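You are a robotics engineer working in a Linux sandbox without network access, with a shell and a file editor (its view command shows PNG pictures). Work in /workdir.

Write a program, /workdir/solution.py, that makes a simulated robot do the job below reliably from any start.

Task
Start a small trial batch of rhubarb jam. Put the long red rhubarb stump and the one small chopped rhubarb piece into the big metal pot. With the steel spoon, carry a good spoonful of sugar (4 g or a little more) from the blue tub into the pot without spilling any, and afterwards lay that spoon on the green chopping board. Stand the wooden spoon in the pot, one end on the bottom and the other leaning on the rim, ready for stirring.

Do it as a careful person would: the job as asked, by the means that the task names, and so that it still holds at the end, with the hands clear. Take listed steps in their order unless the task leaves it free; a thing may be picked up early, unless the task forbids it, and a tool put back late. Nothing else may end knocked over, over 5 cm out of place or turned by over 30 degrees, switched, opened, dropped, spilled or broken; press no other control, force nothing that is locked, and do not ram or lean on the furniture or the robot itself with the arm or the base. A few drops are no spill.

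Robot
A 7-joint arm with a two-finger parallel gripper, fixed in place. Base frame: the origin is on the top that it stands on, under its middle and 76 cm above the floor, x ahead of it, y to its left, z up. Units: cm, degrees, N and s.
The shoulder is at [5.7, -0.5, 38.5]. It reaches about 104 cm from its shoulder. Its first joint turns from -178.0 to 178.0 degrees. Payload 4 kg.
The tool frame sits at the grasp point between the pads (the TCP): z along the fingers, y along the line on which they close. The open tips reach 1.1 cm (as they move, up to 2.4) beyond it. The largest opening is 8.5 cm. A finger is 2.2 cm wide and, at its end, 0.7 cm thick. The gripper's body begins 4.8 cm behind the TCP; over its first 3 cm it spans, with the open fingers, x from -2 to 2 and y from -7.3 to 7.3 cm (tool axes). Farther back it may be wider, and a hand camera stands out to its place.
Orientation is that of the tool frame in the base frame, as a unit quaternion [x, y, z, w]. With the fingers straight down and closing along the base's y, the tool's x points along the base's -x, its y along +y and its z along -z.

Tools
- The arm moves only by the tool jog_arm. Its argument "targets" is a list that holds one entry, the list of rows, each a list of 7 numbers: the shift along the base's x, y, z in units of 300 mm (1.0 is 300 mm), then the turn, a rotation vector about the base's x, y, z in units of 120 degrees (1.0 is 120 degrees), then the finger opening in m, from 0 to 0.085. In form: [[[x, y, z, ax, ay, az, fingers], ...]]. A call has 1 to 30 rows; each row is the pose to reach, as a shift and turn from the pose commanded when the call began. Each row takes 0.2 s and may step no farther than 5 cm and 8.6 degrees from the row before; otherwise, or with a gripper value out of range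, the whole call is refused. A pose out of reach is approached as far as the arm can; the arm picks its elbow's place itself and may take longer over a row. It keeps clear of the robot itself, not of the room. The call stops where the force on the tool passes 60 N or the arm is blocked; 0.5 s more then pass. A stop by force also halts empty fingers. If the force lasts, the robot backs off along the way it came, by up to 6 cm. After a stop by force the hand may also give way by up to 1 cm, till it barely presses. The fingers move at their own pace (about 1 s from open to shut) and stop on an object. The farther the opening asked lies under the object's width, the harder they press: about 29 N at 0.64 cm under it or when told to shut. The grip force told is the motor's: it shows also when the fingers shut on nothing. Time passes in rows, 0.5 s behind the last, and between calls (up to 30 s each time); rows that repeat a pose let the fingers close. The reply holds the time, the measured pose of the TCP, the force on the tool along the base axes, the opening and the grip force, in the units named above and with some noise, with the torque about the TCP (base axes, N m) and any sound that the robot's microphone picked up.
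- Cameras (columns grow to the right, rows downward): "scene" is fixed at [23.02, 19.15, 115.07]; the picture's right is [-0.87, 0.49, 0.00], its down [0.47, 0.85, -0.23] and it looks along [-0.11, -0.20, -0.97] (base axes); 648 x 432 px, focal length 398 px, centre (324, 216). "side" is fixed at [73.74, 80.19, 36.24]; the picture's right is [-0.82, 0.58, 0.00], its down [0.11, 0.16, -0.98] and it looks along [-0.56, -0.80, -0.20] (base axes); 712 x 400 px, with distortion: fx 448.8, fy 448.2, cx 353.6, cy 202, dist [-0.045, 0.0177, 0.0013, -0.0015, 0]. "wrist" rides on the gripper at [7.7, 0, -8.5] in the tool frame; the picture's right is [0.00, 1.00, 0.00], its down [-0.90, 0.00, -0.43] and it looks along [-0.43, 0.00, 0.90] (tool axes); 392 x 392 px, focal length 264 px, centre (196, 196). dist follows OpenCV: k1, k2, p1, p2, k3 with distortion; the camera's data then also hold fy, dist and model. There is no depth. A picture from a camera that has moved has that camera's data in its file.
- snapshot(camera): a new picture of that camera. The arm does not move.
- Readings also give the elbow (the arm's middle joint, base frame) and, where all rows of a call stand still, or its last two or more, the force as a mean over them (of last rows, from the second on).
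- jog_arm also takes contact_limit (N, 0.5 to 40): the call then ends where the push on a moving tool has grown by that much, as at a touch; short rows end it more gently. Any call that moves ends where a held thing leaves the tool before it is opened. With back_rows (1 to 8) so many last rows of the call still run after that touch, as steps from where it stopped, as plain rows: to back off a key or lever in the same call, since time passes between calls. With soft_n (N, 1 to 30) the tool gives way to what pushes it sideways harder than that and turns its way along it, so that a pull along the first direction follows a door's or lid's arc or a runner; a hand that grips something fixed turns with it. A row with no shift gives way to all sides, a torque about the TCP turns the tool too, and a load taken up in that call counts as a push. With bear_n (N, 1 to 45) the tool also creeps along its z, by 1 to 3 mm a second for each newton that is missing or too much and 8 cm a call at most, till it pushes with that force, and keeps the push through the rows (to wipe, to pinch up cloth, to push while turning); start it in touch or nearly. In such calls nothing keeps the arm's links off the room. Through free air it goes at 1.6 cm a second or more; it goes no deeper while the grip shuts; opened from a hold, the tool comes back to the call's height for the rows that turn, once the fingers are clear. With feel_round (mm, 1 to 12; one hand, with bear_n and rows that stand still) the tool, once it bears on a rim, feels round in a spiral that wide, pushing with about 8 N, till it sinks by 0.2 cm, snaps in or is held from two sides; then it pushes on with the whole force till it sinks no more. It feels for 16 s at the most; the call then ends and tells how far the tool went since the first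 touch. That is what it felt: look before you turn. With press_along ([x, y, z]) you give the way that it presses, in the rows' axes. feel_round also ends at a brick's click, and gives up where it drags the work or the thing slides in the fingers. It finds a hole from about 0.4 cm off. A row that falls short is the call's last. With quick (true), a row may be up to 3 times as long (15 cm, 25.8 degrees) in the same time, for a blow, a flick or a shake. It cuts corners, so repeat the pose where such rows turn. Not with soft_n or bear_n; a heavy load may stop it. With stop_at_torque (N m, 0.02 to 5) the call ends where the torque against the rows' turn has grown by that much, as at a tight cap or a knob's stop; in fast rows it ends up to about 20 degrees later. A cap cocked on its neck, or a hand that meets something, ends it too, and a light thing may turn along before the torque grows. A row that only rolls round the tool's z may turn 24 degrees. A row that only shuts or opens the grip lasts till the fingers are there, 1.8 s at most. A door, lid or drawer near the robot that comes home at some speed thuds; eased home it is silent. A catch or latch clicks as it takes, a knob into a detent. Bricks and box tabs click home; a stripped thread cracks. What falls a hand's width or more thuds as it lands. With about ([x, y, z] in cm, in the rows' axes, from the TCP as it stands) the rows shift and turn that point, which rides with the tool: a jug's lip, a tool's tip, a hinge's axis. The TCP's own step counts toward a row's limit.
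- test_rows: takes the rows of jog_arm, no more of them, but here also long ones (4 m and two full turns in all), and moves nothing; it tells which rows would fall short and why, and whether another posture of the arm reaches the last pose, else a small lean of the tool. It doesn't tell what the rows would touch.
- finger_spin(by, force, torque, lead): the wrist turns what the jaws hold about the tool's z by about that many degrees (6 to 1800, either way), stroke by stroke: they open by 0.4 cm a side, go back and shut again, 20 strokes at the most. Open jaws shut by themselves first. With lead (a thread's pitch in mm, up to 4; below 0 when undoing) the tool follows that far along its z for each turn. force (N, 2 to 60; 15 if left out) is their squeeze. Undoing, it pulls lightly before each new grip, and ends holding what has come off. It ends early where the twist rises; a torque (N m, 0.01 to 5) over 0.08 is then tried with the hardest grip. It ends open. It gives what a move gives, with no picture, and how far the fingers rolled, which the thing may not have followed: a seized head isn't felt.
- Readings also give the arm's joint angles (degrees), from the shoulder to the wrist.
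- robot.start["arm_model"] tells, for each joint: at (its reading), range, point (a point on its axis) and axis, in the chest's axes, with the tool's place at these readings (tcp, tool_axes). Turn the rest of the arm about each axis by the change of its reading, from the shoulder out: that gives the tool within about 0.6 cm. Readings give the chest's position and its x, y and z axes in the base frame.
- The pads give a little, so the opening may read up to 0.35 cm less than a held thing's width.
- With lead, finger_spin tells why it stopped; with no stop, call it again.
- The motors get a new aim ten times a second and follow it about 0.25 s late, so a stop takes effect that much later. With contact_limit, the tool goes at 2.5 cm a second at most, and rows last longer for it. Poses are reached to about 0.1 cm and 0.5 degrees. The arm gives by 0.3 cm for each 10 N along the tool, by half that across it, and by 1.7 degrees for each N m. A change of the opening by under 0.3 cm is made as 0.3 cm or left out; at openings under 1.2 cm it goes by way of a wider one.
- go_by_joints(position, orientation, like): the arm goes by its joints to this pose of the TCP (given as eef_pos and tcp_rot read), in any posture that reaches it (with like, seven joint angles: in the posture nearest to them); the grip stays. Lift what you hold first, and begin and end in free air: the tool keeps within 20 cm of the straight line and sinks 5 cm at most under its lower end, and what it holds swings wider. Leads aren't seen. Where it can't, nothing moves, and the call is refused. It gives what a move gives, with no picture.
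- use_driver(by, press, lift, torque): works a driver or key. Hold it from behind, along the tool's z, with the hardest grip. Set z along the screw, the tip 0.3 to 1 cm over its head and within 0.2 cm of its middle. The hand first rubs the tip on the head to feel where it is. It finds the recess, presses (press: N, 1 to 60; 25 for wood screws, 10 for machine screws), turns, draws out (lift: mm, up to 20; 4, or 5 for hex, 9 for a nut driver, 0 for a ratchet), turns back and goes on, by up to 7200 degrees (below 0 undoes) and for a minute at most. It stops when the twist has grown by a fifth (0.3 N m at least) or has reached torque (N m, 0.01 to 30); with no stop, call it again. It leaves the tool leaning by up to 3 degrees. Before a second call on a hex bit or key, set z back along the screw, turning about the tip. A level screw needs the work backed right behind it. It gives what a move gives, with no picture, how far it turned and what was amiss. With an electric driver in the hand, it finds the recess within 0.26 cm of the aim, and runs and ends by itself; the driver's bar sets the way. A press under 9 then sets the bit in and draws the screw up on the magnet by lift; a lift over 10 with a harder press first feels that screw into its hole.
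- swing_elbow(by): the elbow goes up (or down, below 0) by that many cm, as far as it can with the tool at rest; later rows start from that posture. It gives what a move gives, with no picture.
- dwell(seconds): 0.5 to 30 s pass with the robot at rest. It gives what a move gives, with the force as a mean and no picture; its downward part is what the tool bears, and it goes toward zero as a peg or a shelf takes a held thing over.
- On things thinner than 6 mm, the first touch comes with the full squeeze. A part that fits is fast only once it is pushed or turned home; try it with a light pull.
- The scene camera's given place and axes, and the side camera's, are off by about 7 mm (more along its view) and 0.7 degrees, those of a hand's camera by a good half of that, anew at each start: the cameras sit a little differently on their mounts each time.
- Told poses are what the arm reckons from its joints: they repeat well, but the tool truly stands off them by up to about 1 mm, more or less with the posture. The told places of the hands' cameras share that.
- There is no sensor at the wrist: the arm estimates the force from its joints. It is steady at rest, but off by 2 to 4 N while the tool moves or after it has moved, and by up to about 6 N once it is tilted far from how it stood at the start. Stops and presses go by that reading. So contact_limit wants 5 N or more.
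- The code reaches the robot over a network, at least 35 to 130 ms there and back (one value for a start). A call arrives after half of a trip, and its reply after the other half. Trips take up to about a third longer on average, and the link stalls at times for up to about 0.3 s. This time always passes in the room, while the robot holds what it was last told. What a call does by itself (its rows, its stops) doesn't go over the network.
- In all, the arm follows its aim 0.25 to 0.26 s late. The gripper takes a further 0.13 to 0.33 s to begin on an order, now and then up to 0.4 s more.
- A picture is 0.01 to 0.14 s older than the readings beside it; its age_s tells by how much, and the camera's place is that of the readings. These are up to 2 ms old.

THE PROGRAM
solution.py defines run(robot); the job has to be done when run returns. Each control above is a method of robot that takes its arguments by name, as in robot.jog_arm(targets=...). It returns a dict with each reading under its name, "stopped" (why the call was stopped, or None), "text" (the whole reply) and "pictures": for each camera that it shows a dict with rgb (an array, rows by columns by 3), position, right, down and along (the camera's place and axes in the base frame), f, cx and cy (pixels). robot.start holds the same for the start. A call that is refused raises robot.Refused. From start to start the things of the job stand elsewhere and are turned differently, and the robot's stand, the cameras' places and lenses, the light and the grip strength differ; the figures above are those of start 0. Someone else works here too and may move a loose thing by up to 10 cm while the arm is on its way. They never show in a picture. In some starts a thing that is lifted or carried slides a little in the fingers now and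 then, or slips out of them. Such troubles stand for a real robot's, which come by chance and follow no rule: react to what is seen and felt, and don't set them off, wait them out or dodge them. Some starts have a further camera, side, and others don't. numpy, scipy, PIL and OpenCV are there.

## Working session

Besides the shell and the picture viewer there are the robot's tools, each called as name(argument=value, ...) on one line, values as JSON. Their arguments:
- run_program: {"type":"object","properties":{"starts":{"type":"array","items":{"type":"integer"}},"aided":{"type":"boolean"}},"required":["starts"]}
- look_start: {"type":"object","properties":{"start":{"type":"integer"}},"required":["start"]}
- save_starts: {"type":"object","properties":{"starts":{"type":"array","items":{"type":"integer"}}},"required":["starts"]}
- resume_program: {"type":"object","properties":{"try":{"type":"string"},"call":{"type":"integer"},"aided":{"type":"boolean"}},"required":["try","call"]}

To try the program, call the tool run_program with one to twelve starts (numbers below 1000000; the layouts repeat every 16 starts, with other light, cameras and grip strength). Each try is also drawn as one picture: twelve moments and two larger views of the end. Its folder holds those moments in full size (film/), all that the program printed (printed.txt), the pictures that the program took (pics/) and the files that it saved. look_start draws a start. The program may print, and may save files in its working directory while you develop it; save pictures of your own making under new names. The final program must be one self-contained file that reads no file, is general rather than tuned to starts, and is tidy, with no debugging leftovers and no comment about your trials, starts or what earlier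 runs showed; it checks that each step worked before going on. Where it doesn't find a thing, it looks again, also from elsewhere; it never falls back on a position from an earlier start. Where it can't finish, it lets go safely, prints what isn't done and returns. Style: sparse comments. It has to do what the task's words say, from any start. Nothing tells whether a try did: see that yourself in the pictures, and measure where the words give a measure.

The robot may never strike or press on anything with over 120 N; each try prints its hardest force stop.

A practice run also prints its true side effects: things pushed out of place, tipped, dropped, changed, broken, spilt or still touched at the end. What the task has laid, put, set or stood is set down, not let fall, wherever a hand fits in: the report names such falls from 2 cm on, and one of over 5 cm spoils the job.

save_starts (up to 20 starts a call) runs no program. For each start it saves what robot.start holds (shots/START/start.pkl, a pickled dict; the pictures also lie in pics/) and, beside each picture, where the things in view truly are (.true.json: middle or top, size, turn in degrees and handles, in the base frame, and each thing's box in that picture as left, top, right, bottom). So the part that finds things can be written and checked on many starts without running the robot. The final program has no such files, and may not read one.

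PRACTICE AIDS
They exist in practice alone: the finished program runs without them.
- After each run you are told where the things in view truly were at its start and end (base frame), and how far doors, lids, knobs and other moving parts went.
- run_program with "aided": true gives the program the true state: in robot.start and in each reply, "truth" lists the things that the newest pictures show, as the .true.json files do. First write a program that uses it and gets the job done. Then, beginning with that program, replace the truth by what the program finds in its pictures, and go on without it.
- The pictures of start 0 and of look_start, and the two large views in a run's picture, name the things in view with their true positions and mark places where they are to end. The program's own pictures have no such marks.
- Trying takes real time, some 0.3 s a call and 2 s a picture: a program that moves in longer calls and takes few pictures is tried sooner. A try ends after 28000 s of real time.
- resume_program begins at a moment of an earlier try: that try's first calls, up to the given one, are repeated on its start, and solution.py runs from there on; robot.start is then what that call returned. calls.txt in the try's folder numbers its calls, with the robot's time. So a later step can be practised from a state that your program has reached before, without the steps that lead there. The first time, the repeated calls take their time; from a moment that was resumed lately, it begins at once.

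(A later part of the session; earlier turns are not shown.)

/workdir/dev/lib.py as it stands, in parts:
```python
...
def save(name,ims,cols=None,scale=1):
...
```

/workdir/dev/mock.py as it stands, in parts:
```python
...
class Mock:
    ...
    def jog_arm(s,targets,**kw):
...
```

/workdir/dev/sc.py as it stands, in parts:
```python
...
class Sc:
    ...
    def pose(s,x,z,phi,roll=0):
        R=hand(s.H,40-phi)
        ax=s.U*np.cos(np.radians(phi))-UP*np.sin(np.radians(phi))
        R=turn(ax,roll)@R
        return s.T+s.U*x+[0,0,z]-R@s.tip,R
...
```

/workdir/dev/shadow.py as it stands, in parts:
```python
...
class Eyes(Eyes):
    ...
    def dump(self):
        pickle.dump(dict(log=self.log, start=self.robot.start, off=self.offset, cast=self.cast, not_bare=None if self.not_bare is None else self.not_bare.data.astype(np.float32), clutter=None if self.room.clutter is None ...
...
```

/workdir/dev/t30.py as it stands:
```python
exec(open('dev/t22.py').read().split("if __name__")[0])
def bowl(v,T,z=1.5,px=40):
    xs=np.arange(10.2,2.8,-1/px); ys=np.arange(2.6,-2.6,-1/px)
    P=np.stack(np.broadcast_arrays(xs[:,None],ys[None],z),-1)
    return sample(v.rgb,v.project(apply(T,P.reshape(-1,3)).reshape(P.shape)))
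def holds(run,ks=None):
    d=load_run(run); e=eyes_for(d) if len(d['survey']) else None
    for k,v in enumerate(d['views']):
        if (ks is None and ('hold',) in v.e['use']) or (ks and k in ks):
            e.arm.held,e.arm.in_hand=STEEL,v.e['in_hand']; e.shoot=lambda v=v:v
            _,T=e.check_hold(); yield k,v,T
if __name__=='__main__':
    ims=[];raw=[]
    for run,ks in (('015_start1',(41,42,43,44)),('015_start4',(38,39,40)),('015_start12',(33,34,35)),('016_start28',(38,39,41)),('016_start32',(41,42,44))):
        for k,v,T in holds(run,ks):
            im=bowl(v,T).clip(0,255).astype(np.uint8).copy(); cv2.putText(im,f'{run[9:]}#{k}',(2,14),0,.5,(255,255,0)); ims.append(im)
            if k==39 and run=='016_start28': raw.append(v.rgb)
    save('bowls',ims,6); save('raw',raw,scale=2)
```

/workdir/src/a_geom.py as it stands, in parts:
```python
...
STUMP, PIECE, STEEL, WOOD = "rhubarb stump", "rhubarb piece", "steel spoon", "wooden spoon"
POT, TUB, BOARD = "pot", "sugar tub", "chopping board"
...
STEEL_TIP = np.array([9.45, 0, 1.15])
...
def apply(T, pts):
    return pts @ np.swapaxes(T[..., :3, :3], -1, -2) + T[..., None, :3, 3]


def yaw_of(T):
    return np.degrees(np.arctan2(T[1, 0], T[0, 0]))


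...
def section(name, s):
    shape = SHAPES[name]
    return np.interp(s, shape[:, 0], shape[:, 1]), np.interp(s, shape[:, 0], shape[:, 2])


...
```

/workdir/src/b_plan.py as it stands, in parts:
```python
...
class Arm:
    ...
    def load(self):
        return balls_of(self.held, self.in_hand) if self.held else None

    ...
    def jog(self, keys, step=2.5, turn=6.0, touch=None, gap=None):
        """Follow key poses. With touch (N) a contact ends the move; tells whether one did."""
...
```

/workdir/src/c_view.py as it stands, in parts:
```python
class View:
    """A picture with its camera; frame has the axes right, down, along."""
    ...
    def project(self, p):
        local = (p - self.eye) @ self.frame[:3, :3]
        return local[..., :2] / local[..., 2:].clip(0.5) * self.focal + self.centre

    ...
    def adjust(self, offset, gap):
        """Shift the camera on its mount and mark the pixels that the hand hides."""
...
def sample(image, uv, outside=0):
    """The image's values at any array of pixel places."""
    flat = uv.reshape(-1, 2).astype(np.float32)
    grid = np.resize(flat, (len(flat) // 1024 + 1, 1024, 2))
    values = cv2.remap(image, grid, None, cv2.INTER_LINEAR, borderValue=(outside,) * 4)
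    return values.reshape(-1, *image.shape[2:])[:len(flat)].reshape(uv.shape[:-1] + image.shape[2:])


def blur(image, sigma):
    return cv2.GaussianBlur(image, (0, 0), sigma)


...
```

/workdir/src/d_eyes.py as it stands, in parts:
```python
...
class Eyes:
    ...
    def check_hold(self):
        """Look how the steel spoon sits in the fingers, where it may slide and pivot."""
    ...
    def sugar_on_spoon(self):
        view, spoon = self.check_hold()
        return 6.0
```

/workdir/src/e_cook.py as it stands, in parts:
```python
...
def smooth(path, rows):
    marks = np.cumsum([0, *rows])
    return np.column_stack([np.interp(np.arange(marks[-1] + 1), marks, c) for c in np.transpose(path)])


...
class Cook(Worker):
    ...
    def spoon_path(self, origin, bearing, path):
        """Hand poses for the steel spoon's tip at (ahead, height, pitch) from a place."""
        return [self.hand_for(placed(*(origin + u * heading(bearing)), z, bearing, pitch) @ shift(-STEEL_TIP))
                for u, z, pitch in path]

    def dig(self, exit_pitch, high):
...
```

View /workdir/pics/bowls.png

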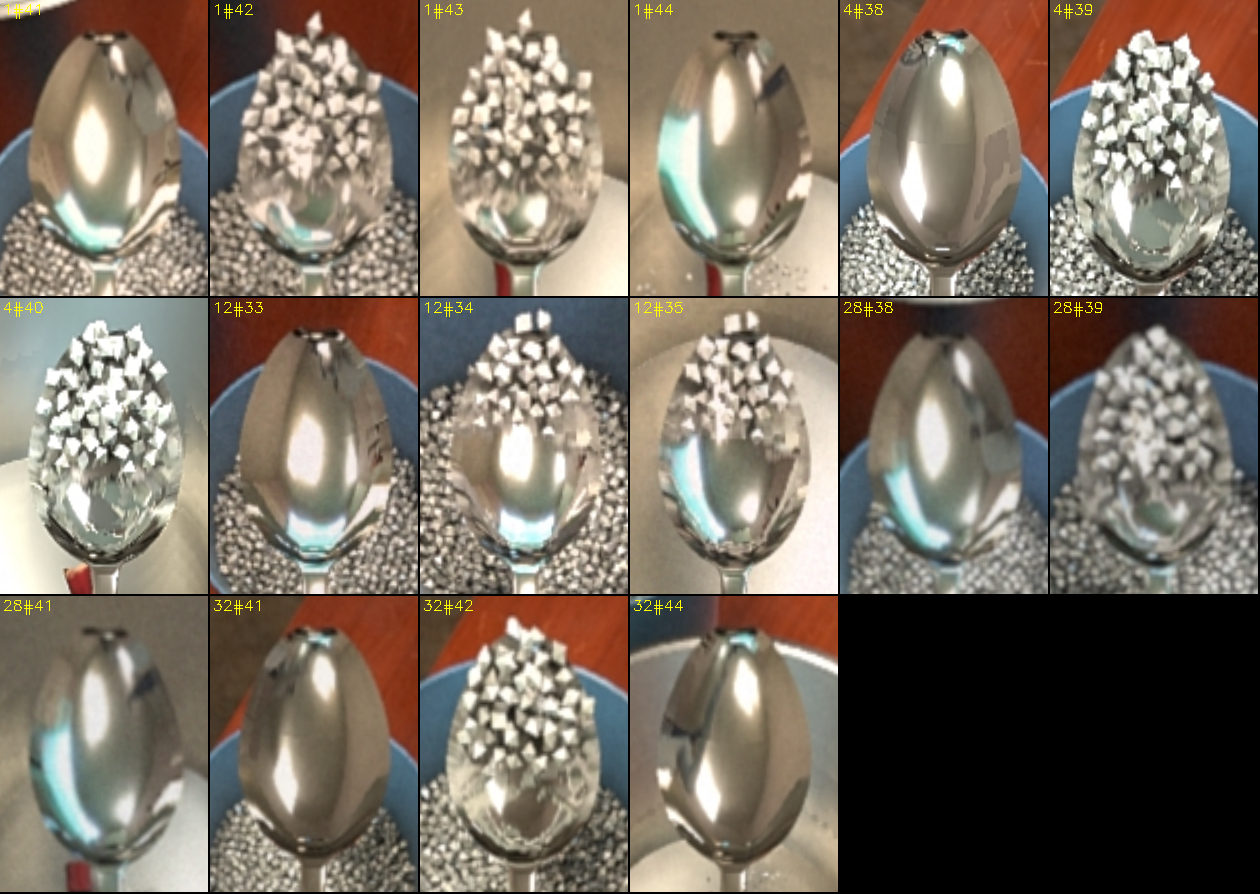

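View /workdir/pics/raw.png

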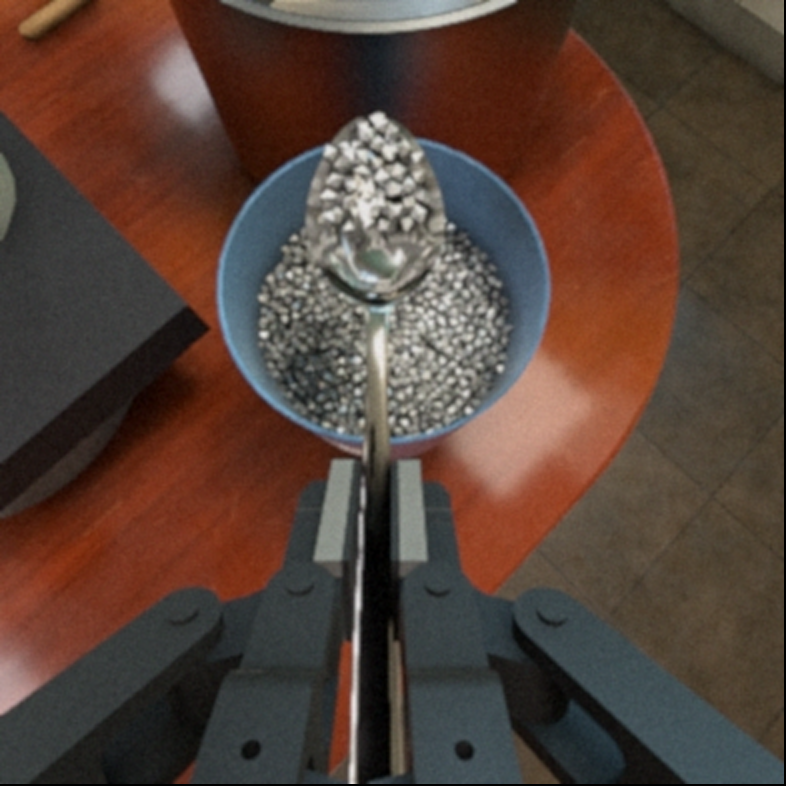

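```bash
cd /workdir && cat > dev/mkscoop.py <<'EOF'
# usage: mkscoop.py run k "python statements changing the dig"
import sys,pickle,numpy as np
run,k,extra=sys.argv[1],int(sys.argv[2]),sys.argv[3]
d=pickle.load(open(f'/workdir/runs/{run}/log.pkl','rb')); e=d['log'][k]
level=float([l for l in open(f'/workdir/runs/{run}/printed.txt') if 'level' in l][0].split()[1])
src=''.join(open(f'/workdir/{f}').read() for f in ('src/a_geom.py','src/b_plan.py','src/c_view.py','src/d_eyes.py','dev/shadow.py','src/e_cook.py'))
st={kk:d['start'][kk] for kk in ('arm_model','chest axes','chest position')}
src+=f'''

def run(robot):
    st=dict(robot.start); st.update({st!r}); st['stopped']=None
    r=robot.jog_arm(targets=[[[0,0,0,0,0,0,0]]]); st.update({{k:r[k] for k in ('eef_pos','tcp_rot','joint angles','finger_gap')}})
    st['pictures']=robot.snapshot(camera='wrist')['pictures']
    class R:
        def __getattr__(s,n): return st if n=='start' else getattr(robot,n)
    c=Cook(R()); c.things.update({{k:np.array(v) for k,v in { {k:v.tolist() for k,v in e['things'].items()}!r}.items()}})
    c.eyes.offset+=np.array({d['off'].tolist()}); c.eyes.cast+=np.array({d['cast'].tolist()})
    c.arm.held,c.arm.in_hand,c.arm.aim=STEEL,np.array({e['in_hand'].tolist()}),0
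    c.sugar_level={level}
    c.eyes.check_hold()
    spoon=c.arm.pose@c.arm.in_hand; bearing=yaw_of(spoon); high=8*(apply(spoon,STEEL_TIP[None])[0,2]>29)
    exit_pitch=44; after=None
    {extra}
    path = smooth(c.dig(exit_pitch, high), (5, 5, 6, 4, 5, 5, 10, 4, 5, 6))
    poses = c.spoon_path(c.things[TUB][:2, 3], bearing, path)
    c.arm.jog(poses[:1]); c.arm.jog(poses[1:], turn=7)
    print(c.eyes.sugar_on_spoon())
    if after: after()
    c.eyes.dump()
'''
open('/workdir/solution.py','w').write(src)
EOF
python dev/mkscoop.py 016_start28 38 "pass"
```

```text
(no output)
```

resume_program(try="016_start28", call=113, aided=true)

```text
start 28: the program ran to its end; ended at 224 s after 7 calls; force stops 0; side effects: spilled 7 ml or g; spilled 7 ml, and the words allow no drop; dessert spoon is still touched; something was spilt; picture: runs/017_start28/film.png
truly, at the start (base frame, cm): rhubarb stump middle [40.0, 28.3, 1.7], turned -76.0 degrees; stock pot middle [33.0, -4.0, 8.0], turned -45.0 degrees; rhubarb piece middle [32.2, 34.3, 1.6], turned -55.0 degrees; spoon middle [9.1, 33.7, 0.9], turned 163.0 degrees; sugar tub middle [18.0, -20.0, 7.3], turned -90.0 degrees; chopping board middle [32.6, 37.9, 0.4], turned -89.0 degrees; wooden spoon middle [32.0, 18.0, 0.8], turned 0.0 degrees; pot top [33.0, -4.0, 0.5], turned -45.0 degrees
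truly, at the end (base frame, cm): rhubarb stump middle [30.8, -6.8, 1.4], turned -76.0 degrees; stock pot middle [33.0, -4.0, 8.0], turned -45.0 degrees; rhubarb piece middle [31.5, -1.0, 1.3], turned -120.0 degrees; spoon middle [13.2, -24.7, 19.2], turned 46.0 degrees; sugar tub middle [18.0, -20.0, 7.3], turned -90.0 degrees; chopping board middle [32.6, 37.9, 0.4], turned -89.0 degrees; wooden spoon middle [32.0, 18.0, 0.8], turned 0.0 degrees; pot top [33.0, -4.0, 0.5], turned -45.0 degrees
truly, parts that move: shutter button slides from 0 (shut) to 2 (open) mm: -0 at the start, -0 to -0 on the way, -0 at the end
    0 hold gap 0.92 change [-0.    0.    0.04] -1.3 true centre [(array([ 0.06, -0.  ,  0.92]), 5)]
    1 hold gap 0.92 change [ 0.06  0.   -0.  ] 0.1 true centre [(array([0.05, 0.08, 0.86]), 5)]
6.0
```

```bash
cd /workdir && python dev/mkscoop.py 016_start28 38 "exit_pitch=50"
```

```text
(no output)
```

resume_program(try="016_start28", call=113)

```text
start 28: the program ran to its end; ended at 224 s after 7 calls; force stops 0; side effects: spilled 3 ml or g; spilled 3 ml, and the words allow no drop; dessert spoon is still touched; something was spilt; picture: runs/018_start28/film.png
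truly, at the start (base frame, cm): rhubarb stump middle [40.0, 28.3, 1.7], turned -76.0 degrees; stock pot middle [33.0, -4.0, 8.0], turned -45.0 degrees; rhubarb piece middle [32.2, 34.3, 1.6], turned -55.0 degrees; spoon middle [9.1, 33.7, 0.9], turned 163.0 degrees; sugar tub middle [18.0, -20.0, 7.3], turned -90.0 degrees; chopping board middle [32.6, 37.9, 0.4], turned -89.0 degrees; wooden spoon middle [32.0, 18.0, 0.8], turned 0.0 degrees; pot top [33.0, -4.0, 0.5], turned -45.0 degrees
truly, at the end (base frame, cm): rhubarb stump middle [30.8, -6.8, 1.4], turned -76.0 degrees; stock pot middle [33.0, -4.0, 8.0], turned -45.0 degrees; rhubarb piece middle [31.5, -1.0, 1.3], turned -120.0 degrees; spoon middle [13.2, -24.8, 19.2], turned 46.0 degrees; sugar tub middle [18.0, -20.0, 7.3], turned -90.0 degrees; chopping board middle [32.6, 37.9, 0.4], turned -89.0 degrees; wooden spoon middle [32.0, 18.0, 0.8], turned 0.0 degrees; pot top [33.0, -4.0, 0.5], turned -45.0 degrees
    0 hold gap 0.92 change [0.03 0.   0.03] -1.0 true centre []
    1 hold gap 0.92 change [ 0.09  0.   -0.01] 0.3 true centre []
6.0
```

```bash
cd /workdir && python dev/mkscoop.py 016_start28 38 "exit_pitch=56"
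```

```text
(no output)
```

resume_program(try="016_start28", call=113)

```text
start 28: the program ran to its end; ended at 225 s after 7 calls; force stops 0; side effects: spilled 2 ml, and the words allow no drop; dessert spoon is still touched; something was spilt; picture: runs/019_start28/film.png
truly, at the start (base frame, cm): rhubarb stump middle [40.0, 28.3, 1.7], turned -76.0 degrees; stock pot middle [33.0, -4.0, 8.0], turned -45.0 degrees; rhubarb piece middle [32.2, 34.3, 1.6], turned -55.0 degrees; spoon middle [9.1, 33.7, 0.9], turned 163.0 degrees; sugar tub middle [18.0, -20.0, 7.3], turned -90.0 degrees; chopping board middle [32.6, 37.9, 0.4], turned -89.0 degrees; wooden spoon middle [32.0, 18.0, 0.8], turned 0.0 degrees; pot top [33.0, -4.0, 0.5], turned -45.0 degrees
truly, at the end (base frame, cm): rhubarb stump middle [30.8, -6.8, 1.4], turned -76.0 degrees; stock pot middle [33.0, -4.0, 8.0], turned -45.0 degrees; rhubarb piece middle [31.5, -1.0, 1.3], turned -120.0 degrees; spoon middle [13.3, -24.7, 19.2], turned 46.0 degrees; sugar tub middle [18.0, -20.0, 7.3], turned -90.0 degrees; chopping board middle [32.6, 37.9, 0.4], turned -89.0 degrees; wooden spoon middle [32.0, 18.0, 0.8], turned 0.0 degrees; pot top [33.0, -4.0, 0.5], turned -45.0 degrees
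    0 hold gap 0.92 change [0.03 0.   0.03] -1.0 true centre []
    1 hold gap 0.92 change [-0.22  0.    0.05] -1.7 true centre []
6.0
```

```bash
cd /workdir && python dev/mkscoop.py 016_start28 38 "exit_pitch=47
    def after():
        for a in (0.5,1.0):
            P=c.arm.pose; c.arm.send([shift(*(a*k*heading(bearing+b)),0)@P for b in (0,90) for k in (-1,1,-1,1,0)]+[P]); print(c.eyes.sugar_on_spoon())"
```

```text
(no output)
```

resume_program(try="016_start28", call=113)

```text
start 28: the program ran to its end; ended at 230 s after 11 calls; force stops 0; side effects: spilled 5 ml or g; spilled 5 ml, and the words allow no drop; dessert spoon is still touched; something was spilt; picture: runs/020_start28/film.png
truly, at the start (base frame, cm): rhubarb stump middle [40.0, 28.3, 1.7], turned -76.0 degrees; stock pot middle [33.0, -4.0, 8.0], turned -45.0 degrees; rhubarb piece middle [32.2, 34.3, 1.6], turned -55.0 degrees; spoon middle [9.1, 33.7, 0.9], turned 163.0 degrees; sugar tub middle [18.0, -20.0, 7.3], turned -90.0 degrees; chopping board middle [32.6, 37.9, 0.4], turned -89.0 degrees; wooden spoon middle [32.0, 18.0, 0.8], turned 0.0 degrees; pot top [33.0, -4.0, 0.5], turned -45.0 degrees
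truly, at the end (base frame, cm): rhubarb stump middle [30.8, -6.8, 1.4], turned -76.0 degrees; stock pot middle [33.0, -4.0, 8.0], turned -45.0 degrees; rhubarb piece middle [31.5, -1.0, 1.3], turned -120.0 degrees; spoon middle [13.3, -24.7, 19.2], turned 46.0 degrees; sugar tub middle [18.0, -20.0, 7.3], turned -90.0 degrees; chopping board middle [32.6, 37.9, 0.4], turned -89.0 degrees; wooden spoon middle [32.0, 18.0, 0.8], turned 0.0 degrees; pot top [33.0, -4.0, 0.5], turned -45.0 degrees
    0 hold gap 0.92 change [0.03 0.   0.03] -1.0 true centre []
    1 hold gap 0.92 change [ 0.09 -0.    0.  ] -0.1 true centre []
6.0
    2 hold gap 0.92 change [-0.17  0.    0.04] -1.1 true centre []
6.0
    3 hold gap 0.92 change [ 0.15  0.   -0.06] 1.7 true centre []
6.0
```

```bash
cd /workdir && cat > dev/t31.py <<'EOF'
exec(open('dev/t30.py').read().split("if __name__")[0])
def loads(run):
    d=pickle.load(open(f'/workdir/runs/{run}/log.pkl','rb'))
    for k,e in enumerate(d['log']):
        if any(u[0]=='load' for u in e['use']):
            v=View(e['view'],e['pose']); v.adjust(d['off'],e['gap']); yield k,v,e['fit']
if __name__=='__main__':
    ims=[]
    for run in sys.argv[1:]:
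        for k,v,T in loads(run):
            im=bowl(v,T).clip(0,255).astype(np.uint8).copy(); cv2.putText(im,f'{run[:3]}#{k}',(2,14),0,.5,(255,255,0)); ims.append(im)
    save('bowls',ims,6)
EOF
python dev/t31.py 017_start28 018_start28 019_start28 020_start28
```

```text
Traceback (most recent call last):
  File "/workdir/dev/t31.py", line 1, in <module>
    exec(open('dev/t30.py').read().split("if __name__")[0])
    ~~~~^^^^^^^^^^^^^^^^^^^^^^^^^^^^^^^^^^^^^^^^^^^^^^^^^^^
  File "<string>", line 1
    exec(open('dev/t22.py').read().split("
                                         ^
SyntaxError: unterminated string literal (detected at line 1)
```

View /workdir/pics/bowls.png

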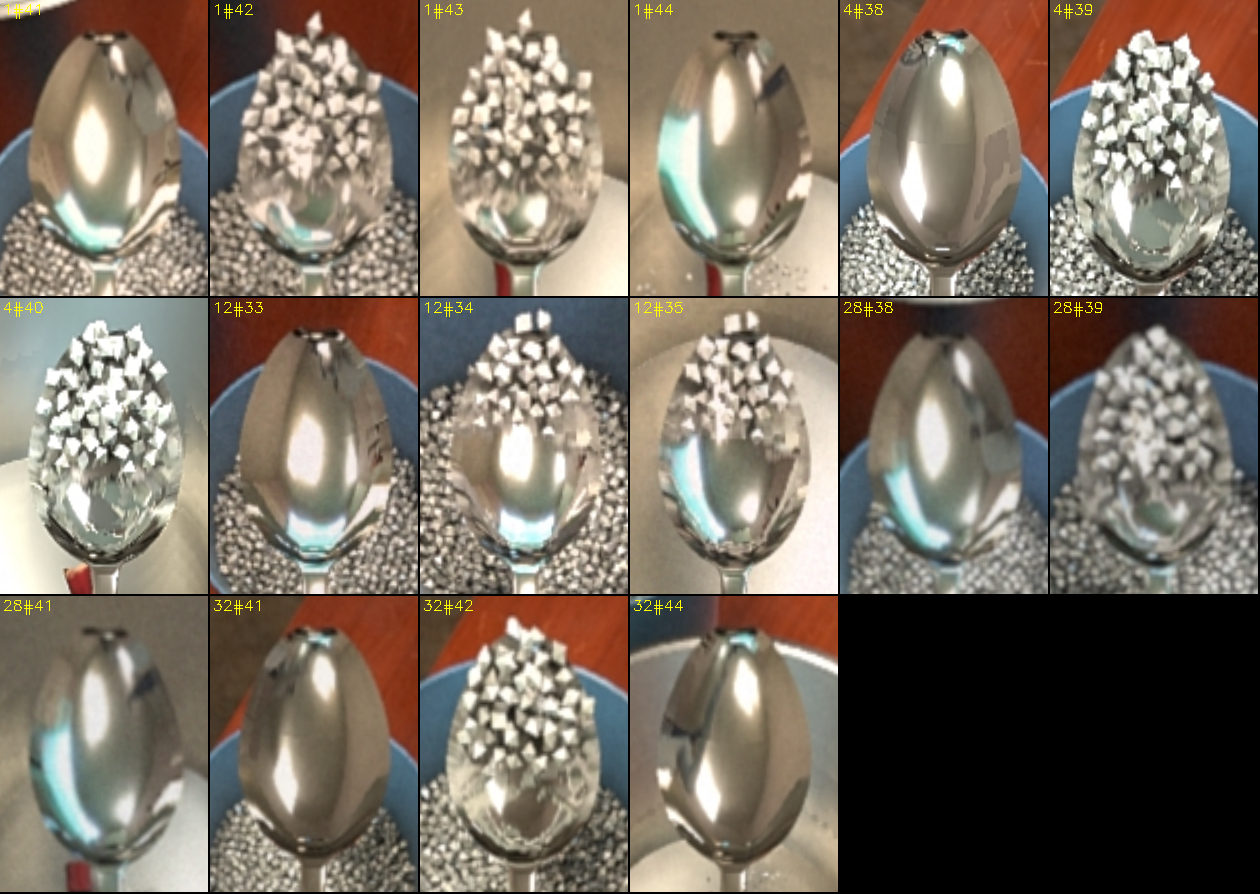

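```bash
cd /workdir && sed -i "1s/.*/exec(open('dev\/t30.py').read().rsplit('if __name__',1)[0])/" dev/t31.py && python dev/t31.py 017_start28 018_start28 019_start28 020_start28
```

```text
(no output)
```

View /workdir/pics/bowls.png

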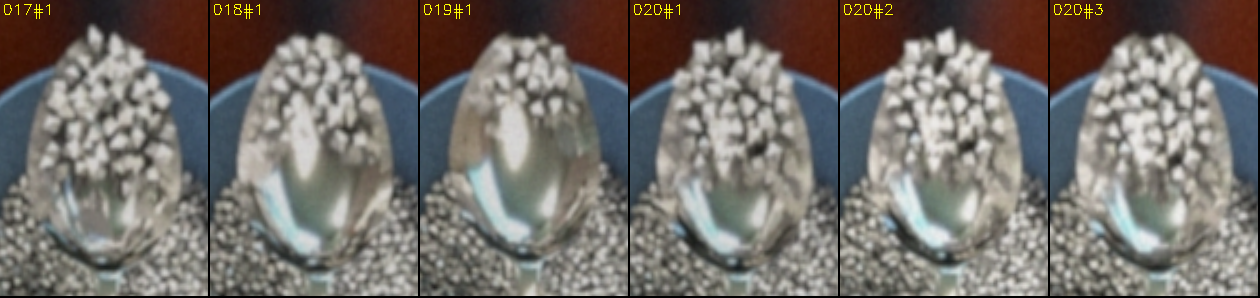

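```bash
cd /workdir && cat > dev/t32.py <<'EOF'
exec(open('dev/t31.py').read().rsplit('if __name__',1)[0])
PX=20
def flat(v,T):
    x,y=np.mgrid[10.2:2.8:-1/PX,2.6:-2.6:-1/PX]
    P=np.dstack([x,y,0*x+1.55])
    return sample(v.rgb,v.project(apply(T,P))),x,y
def grains(v,T,sig=0.13,rel=0.3,floor=0.03):
    im,x,y=flat(v,T)
    g=np.log(im.min(2)+25)
    s=sig*PX
    xx,yy,xy=(ndimage.gaussian_filter(g,s,order=o)*s*s for o in ((2,0),(0,2),(1,1)))
    blob=-(xx+yy)/2-0.6*np.hypot((xx-yy)/2,xy)
    inside=(abs(y)<section(STEEL,x)[0]-0.1)&(x>4.3)&(x<9.7)
    pk=(blob==ndimage.maximum_filter(blob,5))&inside
    vals=np.sort(blob[pk])[::-1]
    ref=vals[4] if len(vals)>4 else 0
    return im,pk&(blob>max(floor,rel*ref)),ref,blob
def items():
    for run,ks in (('015_start1',(41,42,43,44)),('015_start4',(38,39,40)),('015_start12',(33,34,35)),('016_start28',(38,39,41)),('016_start32',(41,42,44))):
        for k,v,T in holds(run,ks): yield f'{run[9:]}#{k}',v,T
    for run in ('017_start28','018_start28','019_start28','020_start28'):
        for k,v,T in loads(run): yield f'{run[:3]}#{k}',v,T
if __name__=='__main__':
    ims=[]
    for lab,v,T in items():
        im,pk,ref,blob=grains(v,T,floor=0.02)
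        im=cv2.resize(im,None,fx=1.6,fy=1.6,interpolation=cv2.INTER_CUBIC).clip(0,255).astype(np.uint8).copy()
        for r,c in zip(*np.nonzero(pk)): cv2.circle(im,(int(c*1.6),int(r*1.6)),2,(255,0,0),-1)
        cv2.putText(im,f'{lab} {pk.sum()} {ref:.3f}',(2,12),0,.42,(255,255,0)); ims.append(im)
    save('bowls',ims,8)
EOF
python dev/t32.py
```

```text
(no output)
```

View /workdir/pics/bowls.png

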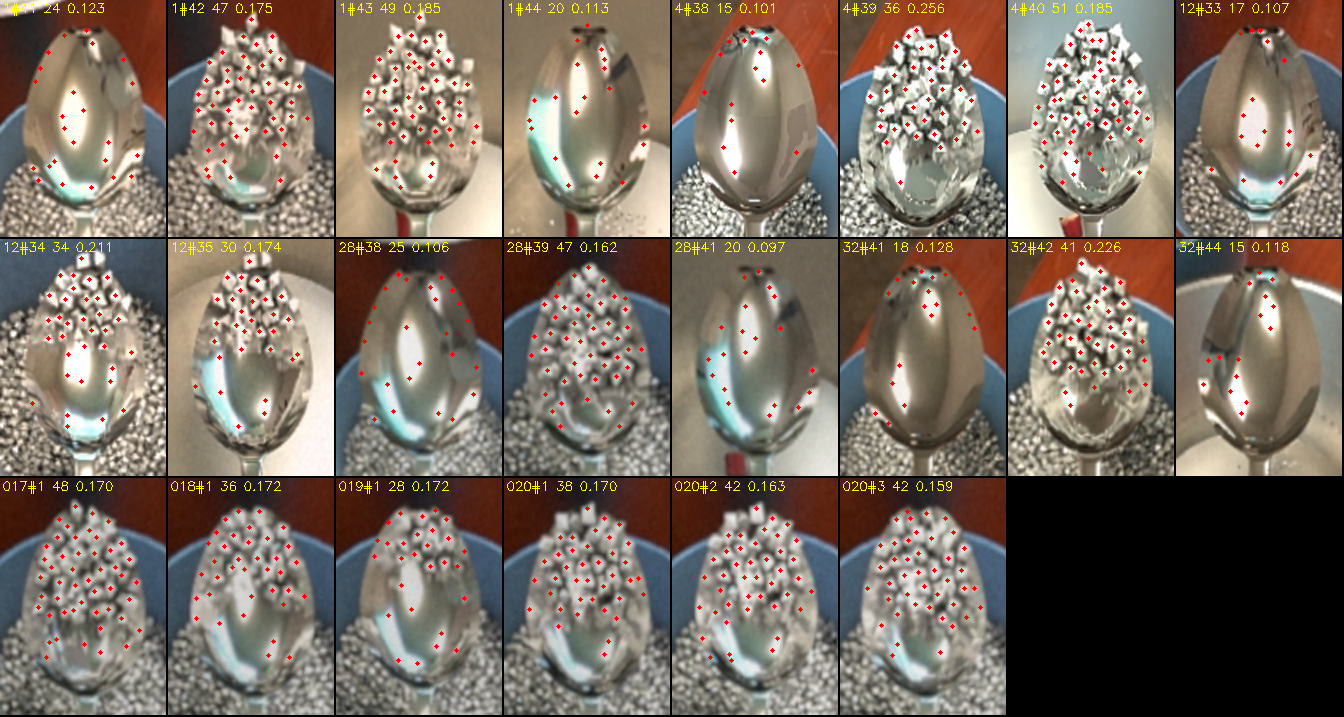

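```bash
cd /workdir && cat > dev/t33.py <<'EOF'
exec(open('dev/t32.py').read().rsplit('if __name__',1)[0])
def gaps(v,T):
    im,x,y=flat(v,T)
    g=np.log(blur(im,1.0).min(2)+25)
    dark=cv2.morphologyEx(g,cv2.MORPH_BLACKHAT,cv2.getStructuringElement(cv2.MORPH_ELLIPSE,(9,9)))
    inside=((abs(y)<section(STEEL,x)[0]-0.25)&(x>4.2)&(x<9.0)).astype(np.float32)
    return im,dark,inside,x,y
if __name__=='__main__':
    data=[(lab,v,T) for lab,v,T in items()]
    pickle.dump([(lab,*flat(v,T)) for lab,v,T in data],open('/tmp/flat.pkl','wb'))
    ims=[]
    for lab,v,T in data:
        im,dark,inside,x,y=gaps(v,T)
        dens=blur(np.minimum(dark,.35)*inside,5)/blur(inside,5).clip(.01)*inside
        ref=np.percentile(dens[inside>0],90)
        out=np.hstack([np.dstack([dark*inside*500]*3),cv2.applyColorMap((dens*1500).clip(0,255).astype(np.uint8),cv2.COLORMAP_JET)[...,::-1]]).clip(0,255).astype(np.uint8).copy()
        cv2.putText(out,f'{lab} {ref:.3f} {(dens>max(.03,.5*ref)).sum()/400:.1f} {dens.sum()/400/ref:.1f}',(2,12),0,.42,(255,255,0)); ims.append(out)
    save('bowls',ims,6)
EOF
python dev/t33.py
```

```text
(no output)
```

View /workdir/pics/bowls.png

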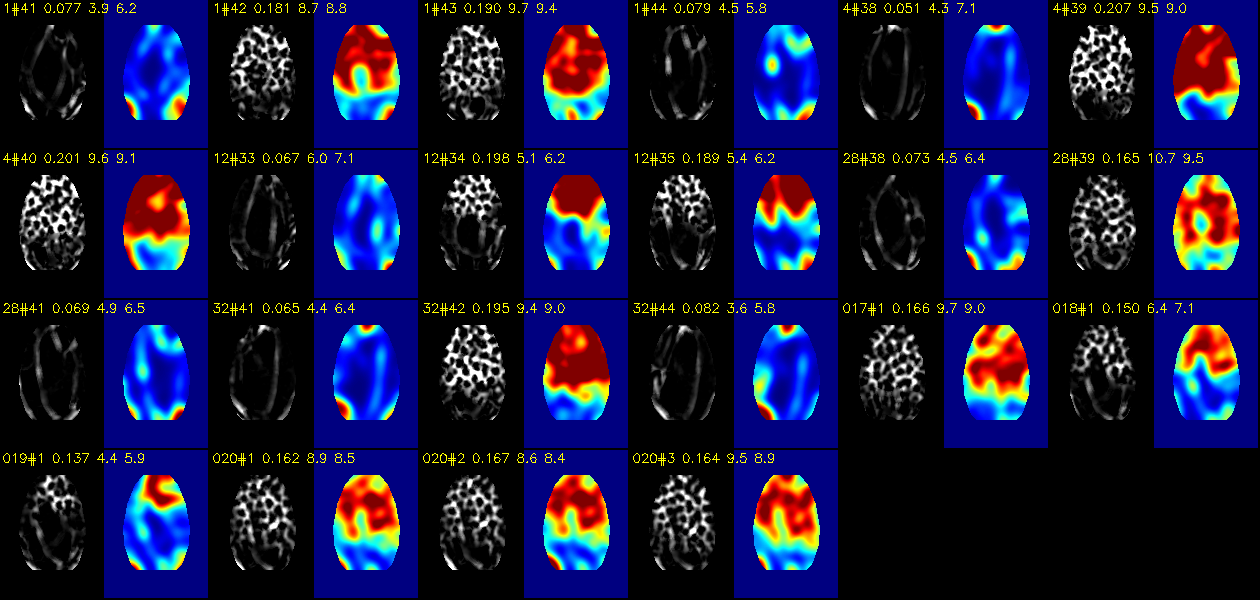

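```bash
cd /workdir && cat dev/mock.py dev/mockall.sh && sh dev/mockall.sh 2>&1 | tail -60
```

```text
exec(open('/workdir/dev/lib.py').read())
CL=np.load('/workdir/dev/clutter.npy')
class Mock:
    class Refused(Exception): pass
    def __init__(s,n,jitter=None):
        s.start=pickle.load(open(f'/workdir/shots/{n}/start.pkl','rb'))
        tr=sum([json.load(open(f))['things'] for f in glob.glob(f'/workdir/shots/{n}/pics/*.true.json')],[])
        s.world={k:true_pose(k,tr) for k in TRUE}
        M=s.world[POT]@np.linalg.inv(placed(33,-4,0,-45))
        s.clutter=apply(M,CL)
        s.kin=Kinematics(s.start); s.q=np.array(s.start['joint angles'],float); s.gap=8.53; s.held=None; s.t=0; s.calls=0
        s.room=Room(); s.clutter=s.clutter[s.room.to_stand(s.clutter)>0]; s.room.clutter=cKDTree(s.clutter); s.room.things=s.world; s.pl=Planner(s.kin,s.room); s.worst=(99,0); s.slack=(99,)
        if jitter: jitter(s)
    @property
    def T(s): return s.kin.forward(s.q)[2][0]
    def check(s,T):
        if s.held: s.world[s.held]=T@s.rel
        keep={k:v for k,v in s.world.items() if k in (POT,TUB)}; s.room.things=keep
        body=hand_balls(s.gap)[0]; p=apply(T,body[:,:3])
        c=min((s.room.to_all(p,None)-body[:,3]).min(), s.pl.arm_clearance(s.kin.forward(s.q)[0])[0])
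        s.worst=min(s.worst,(round(float(c),1),s.calls)); s.slack=min(s.slack,(round(float(s.kin.slack(s.q))),s.calls,s.q.round().tolist()))
    def reply(s):
        T=s.T; s.calls+=1
        return {'eef_pos':T[:3,3],'tcp_rot':Rot.from_matrix(T[:3,:3]).as_quat(),'joint angles':s.q.copy(),'finger_gap':s.gap,'stopped':None}
    def jog_arm(s,targets,**kw):
        rows=np.array(targets[0]); T0=s.T; assert len(rows)<=30; prev=T0
        for r in rows:
            G=shift(T0[:3,3]+r[:3]*30); G[:3,:3]=Rot.from_rotvec(r[3:6]*120,degrees=True).as_matrix()@T0[:3,:3]
            assert norm(G[:3,3]-prev[:3,3])<5 and np.degrees(Rot.from_matrix(G[:3,:3]@prev[:3,:3].T).magnitude())<8.6; prev=G
            s.q=s.kin.solve(s.q[None],G[None],4)[0][0]; s.check(s.T); s.t+=.2
        aim=rows[-1,6]*100; assert 0<=aim<=8.5001
        if aim>s.gap+.2: s.held=None
        if aim==0 and not s.held:
            tip=apply(s.T,np.array([[0,0,2.]]))[0]
            for k,w in ((STUMP,2.3),(PIECE,2),(STEEL,.92),(WOOD,1.1)):
                if norm(balls_of(k,s.world[k])[:,:3]-tip).min()<1.5: s.held=k; s.gap=w; s.rel=np.linalg.inv(s.T)@s.world[k]
        if not s.held: s.gap=aim
        s.t+=1; return s.reply()
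    def go_by_joints(s,position,orientation,like):
        q0=s.q; s.t+=abs(like-q0).max()/20+1
        for q in np.linspace(q0,like,10): s.q=q; s.check(s.T)
        return s.reply()
RealEyes=Eyes
class Eyes(RealEyes):
    def shoot(s): return None
    def calibrate(s,v): pass
    def map_table(s,g):
        s.room.clutter=cKDTree(s.robot.clutter)
        grid=box(np.arange(-80,90,1.),np.arange(-85,85,1.),(0,)); M=s.robot.world[POT]@np.linalg.inv(placed(33,-4,0,-45)); q=apply(np.linalg.inv(M),grid)
        b=apply(np.linalg.inv(s.robot.world[BOARD]),grid)
        s.not_bare=cKDTree(grid[(q[:,0]>47)|(q[:,0]<-40)|(q[:,1]<-35)|(q[:,1]>62)|(abs(b[:,:2])<BOARD_HALF+(0,1)).all(1)|(s.room.to_stand(grid+[0,0,8])<0)])
    def find(s,name,views,near=None,reach=None): s.room.put(name,s.robot.world[name].copy()); return True
    def check_hold(s): pass
    def sugar_level(s,v): return 10.0
    def sugar_on_spoon(s): return 6 if norm(s.arm.pose[:2,3]-s.things[TUB][:2,3])<11 else 0
    def find_leaning(s,v): return True
if __name__=='__main__':
    for n in sys.argv[1:]:
        r=Mock(n); t=time.time(); print('== start',n,r.world[STEEL][:2,3],round(yaw_of(r.world[STEEL])))
        run(r); print('calls',r.calls,'sim s',round(r.t),'cpu',round(time.time()-t,1),'worst clearance',r.worst,'slack',r.slack)
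cd /workdir; export OMP_NUM_THREADS=1 OPENBLAS_NUM_THREADS=1
python dev/mock.py 0 1 2 3 4 5 6 7 > /tmp/m1.txt 2>&1 &
python dev/mock.py 8 9 10 11 12 13 14 15 > /tmp/m2.txt 2>&1; wait; cat /tmp/m1.txt /tmp/m2.txt | grep -v '^done:' | grep -v '^about' | uniq -c
      1 == start 0 [-4.  26.6] -90
      1 calls 117 sim s 325 cpu 12.4 worst clearance (1.0, 111) slack (11, 83, [7.0, 46.0, -74.0, 143.0, -4.0, 16.0, 102.0])
      1 == start 1 [ 5.4 27.1] 72
      1 calls 118 sim s 326 cpu 9.2 worst clearance (1.4, 41) slack (8, 86, [-51.0, 16.0, -2.0, 143.0, 45.0, 26.0, 52.0])
      1 == start 2 [ 5.  32.2] -132
      1 calls 117 sim s 322 cpu 8.8 worst clearance (1.0, 111) slack (9, 16, [3.0, 13.0, -29.0, 39.0, 6.0, 108.0, -16.0])
      1 == start 3 [ 6.2 27.6] -83
      1 calls 116 sim s 322 cpu 9.1 worst clearance (1.0, 110) slack (14, 25, [26.0, -23.0, 4.0, 86.0, 26.0, 103.0, -54.0])
      1 == start 4 [22.9  1.4] -175
      1 calls 101 sim s 297 cpu 5.1 worst clearance (1.1, 54) slack (14, 25, [26.0, -23.0, 4.0, 86.0, 26.0, 103.0, -54.0])
      1 == start 5 [10.9 34.5] 80
      1 calls 114 sim s 312 cpu 7.9 worst clearance (1.0, 108) slack (12, 15, [7.0, 14.0, -30.0, 49.0, 30.0, 105.0, 44.0])
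      1 == start 6 [13.7 27.6] -90
      1 calls 119 sim s 328 cpu 7.7 worst clearance (1.0, 113) slack (7, 0, [113.0, -32.0, 70.0, 68.0, 42.0, 110.0, 155.0])
      1 == start 7 [-4.9 36.8] -160
      1 calls 115 sim s 319 cpu 9.3 worst clearance (1.0, 109) slack (14, 25, [26.0, -23.0, 4.0, 86.0, 26.0, 103.0, -54.0])
      1 == start 8 [ 1.6 35.3] 106
      1 calls 115 sim s 312 cpu 9.2 worst clearance (1.0, 109) slack (14, 25, [26.0, -23.0, 4.0, 86.0, 26.0, 103.0, -54.0])
      1 == start 9 [ 1.9 38.2] -11
      1 calls 116 sim s 313 cpu 9.3 worst clearance (1.0, 110) slack (14, 25, [26.0, -23.0, 4.0, 86.0, 26.0, 103.0, -54.0])
      1 == start 10 [ 6.2 27.3] 128
      1 calls 119 sim s 321 cpu 8.9 worst clearance (1.4, 41) slack (8, 87, [-51.0, 16.0, -2.0, 143.0, 46.0, 26.0, 52.0])
      1 == start 11 [ 5.3 28.3] -37
      1 calls 117 sim s 326 cpu 9.2 worst clearance (1.0, 111) slack (14, 25, [26.0, -23.0, 4.0, 86.0, 26.0, 103.0, -54.0])
      1 == start 12 [ 9.1 33.7] 163
      1 calls 105 sim s 295 cpu 3.9 worst clearance (1.4, 41) slack (9, 15, [3.0, 13.0, -28.0, 39.0, 6.0, 108.0, -16.0])
      1 == start 13 [ 7.7 35.7] -128
      1 calls 118 sim s 328 cpu 8.7 worst clearance (1.4, 41) slack (9, 15, [3.0, 13.0, -28.0, 39.0, 6.0, 108.0, -16.0])
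      1 == start 14 [ 5.  39.7] 176
      1 calls 114 sim s 314 cpu 8.8 worst clearance (1.0, 108) slack (14, 25, [26.0, -23.0, 4.0, 86.0, 26.0, 103.0, -54.0])
      1 == start 15 [ 4.  31.1] -33
      1 calls 116 sim s 328 cpu 11.0 worst clearance (1.0, 110) slack (9, 15, [3.0, 13.0, -29.0, 39.0, 6.0, 108.0, -16.0])
```

```bash
cd /workdir && cat > dev/t34.py <<'EOF'
exec(open('dev/mock.py').read().rsplit('if __name__',1)[0])
orig=Cook.approach
def ap(s,name,*a,**k):
    r=orig(s,name,*a,**k)
    if name==TUB: print('scoop',r[1],'pot',s.things[POT][:2,3],'tub',s.things[TUB][:2,3]); raise SystemExit
    return r
Cook.approach=ap; Cook.add_rhubarb=lambda s,n:None
import io
for n in range(16):
    try: run(Mock(n))
    except SystemExit: pass
EOF
python dev/t34.py | grep scoop; grep -l "" runs/*/printed.txt | head -30; grep -h setback runs/*/printed.txt | sort | uniq -c
```

```text
scoop (45, 0) pot [ 33. -14.] tub [ 18. -30.]
scoop (45, 0) pot [33. -4.] tub [ 18. -20.]
scoop (60, 0) pot [33. -9.] tub [ 18. -25.]
scoop (60, 0) pot [33. -9.] tub [ 18. -25.]
scoop (315, 0) pot [49. 33.] tub [65. 18.]
scoop (60, 0) pot [33. -9.] tub [ 18. -25.]
scoop (60, 0) pot [33. -9.] tub [ 18. -25.]
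scoop (60, 0) pot [33. -9.] tub [ 18. -25.]
scoop (60, 0) pot [33. -9.] tub [ 18. -25.]
scoop (60, 0) pot [33. -9.] tub [ 18. -25.]
scoop (45, 0) pot [33. -4.] tub [ 18. -20.]
scoop (225, 0) pot [33. -9.] tub [ 18. -25.]
scoop (45, 0) pot [33. -4.] tub [ 18. -20.]
scoop (45, 0) pot [33. -4.] tub [ 18. -20.]
scoop (60, 0) pot [33. -9.] tub [ 18. -25.]
scoop (45, 0) pot [ 33. -14.] tub [ 18. -30.]
runs/002_start3/printed.txt
runs/004_start7/printed.txt
runs/005_start12/printed.txt
runs/006_start12/printed.txt
runs/007_start12/printed.txt
runs/008_start12/printed.txt
runs/009_start12/printed.txt
runs/010_start12/printed.txt
runs/011_start12/printed.txt
runs/012_start12/printed.txt
runs/013_start0/printed.txt
runs/013_start10/printed.txt
runs/013_start4/printed.txt
runs/014_start12/printed.txt
runs/015_start1/printed.txt
runs/015_start12/printed.txt
runs/015_start4/printed.txt
runs/016_start28/printed.txt
runs/016_start32/printed.txt
runs/017_start28/printed.txt
runs/018_start28/printed.txt
runs/019_start28/printed.txt
runs/020_start28/printed.txt
     41 setback: no clear way for the arm
      1 setback: the steel spoon slipped out of the fingers
```

```bash
cd /workdir && cat > dev/t35.py <<'EOF'
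exec(open('dev/lib.py').read())
def area(im,x,y,show=None):
    g=np.log(blur(im,1.0).min(2)+25)
    inside=((abs(y)<section(STEEL,x)[0]-0.2)&(x>4.3)&(x<9.2)).astype(np.float32)
    each=[blur(cv2.morphologyEx(g,cv2.MORPH_BLACKHAT,np.ones(s,np.uint8)).clip(0,.3)*inside,5) for s in ((9,1),(1,9))]
    dens=np.minimum(*each)/blur(inside,5).clip(.01)*inside
    ref=max(0.07,np.percentile(dens[inside>0],90))
    cover=((dens/ref-0.3)/0.35).clip(0,1)
    return cover.sum()/400,ref,cover
if __name__=='__main__':
    ims=[]
    for lab,im,x,y in pickle.load(open('/tmp/flat.pkl','rb')):
        a,ref,cover=area(im,x,y)
        out=np.hstack([im,np.dstack([cover*255]*3)]).clip(0,255).astype(np.uint8).copy()
        cv2.putText(out,f'{lab} {ref:.3f} {a:.1f}',(2,12),0,.42,(255,255,0)); ims.append(out)
    save('bowls',ims,6)
EOF
python dev/t35.py
```

```text
(no output)
```

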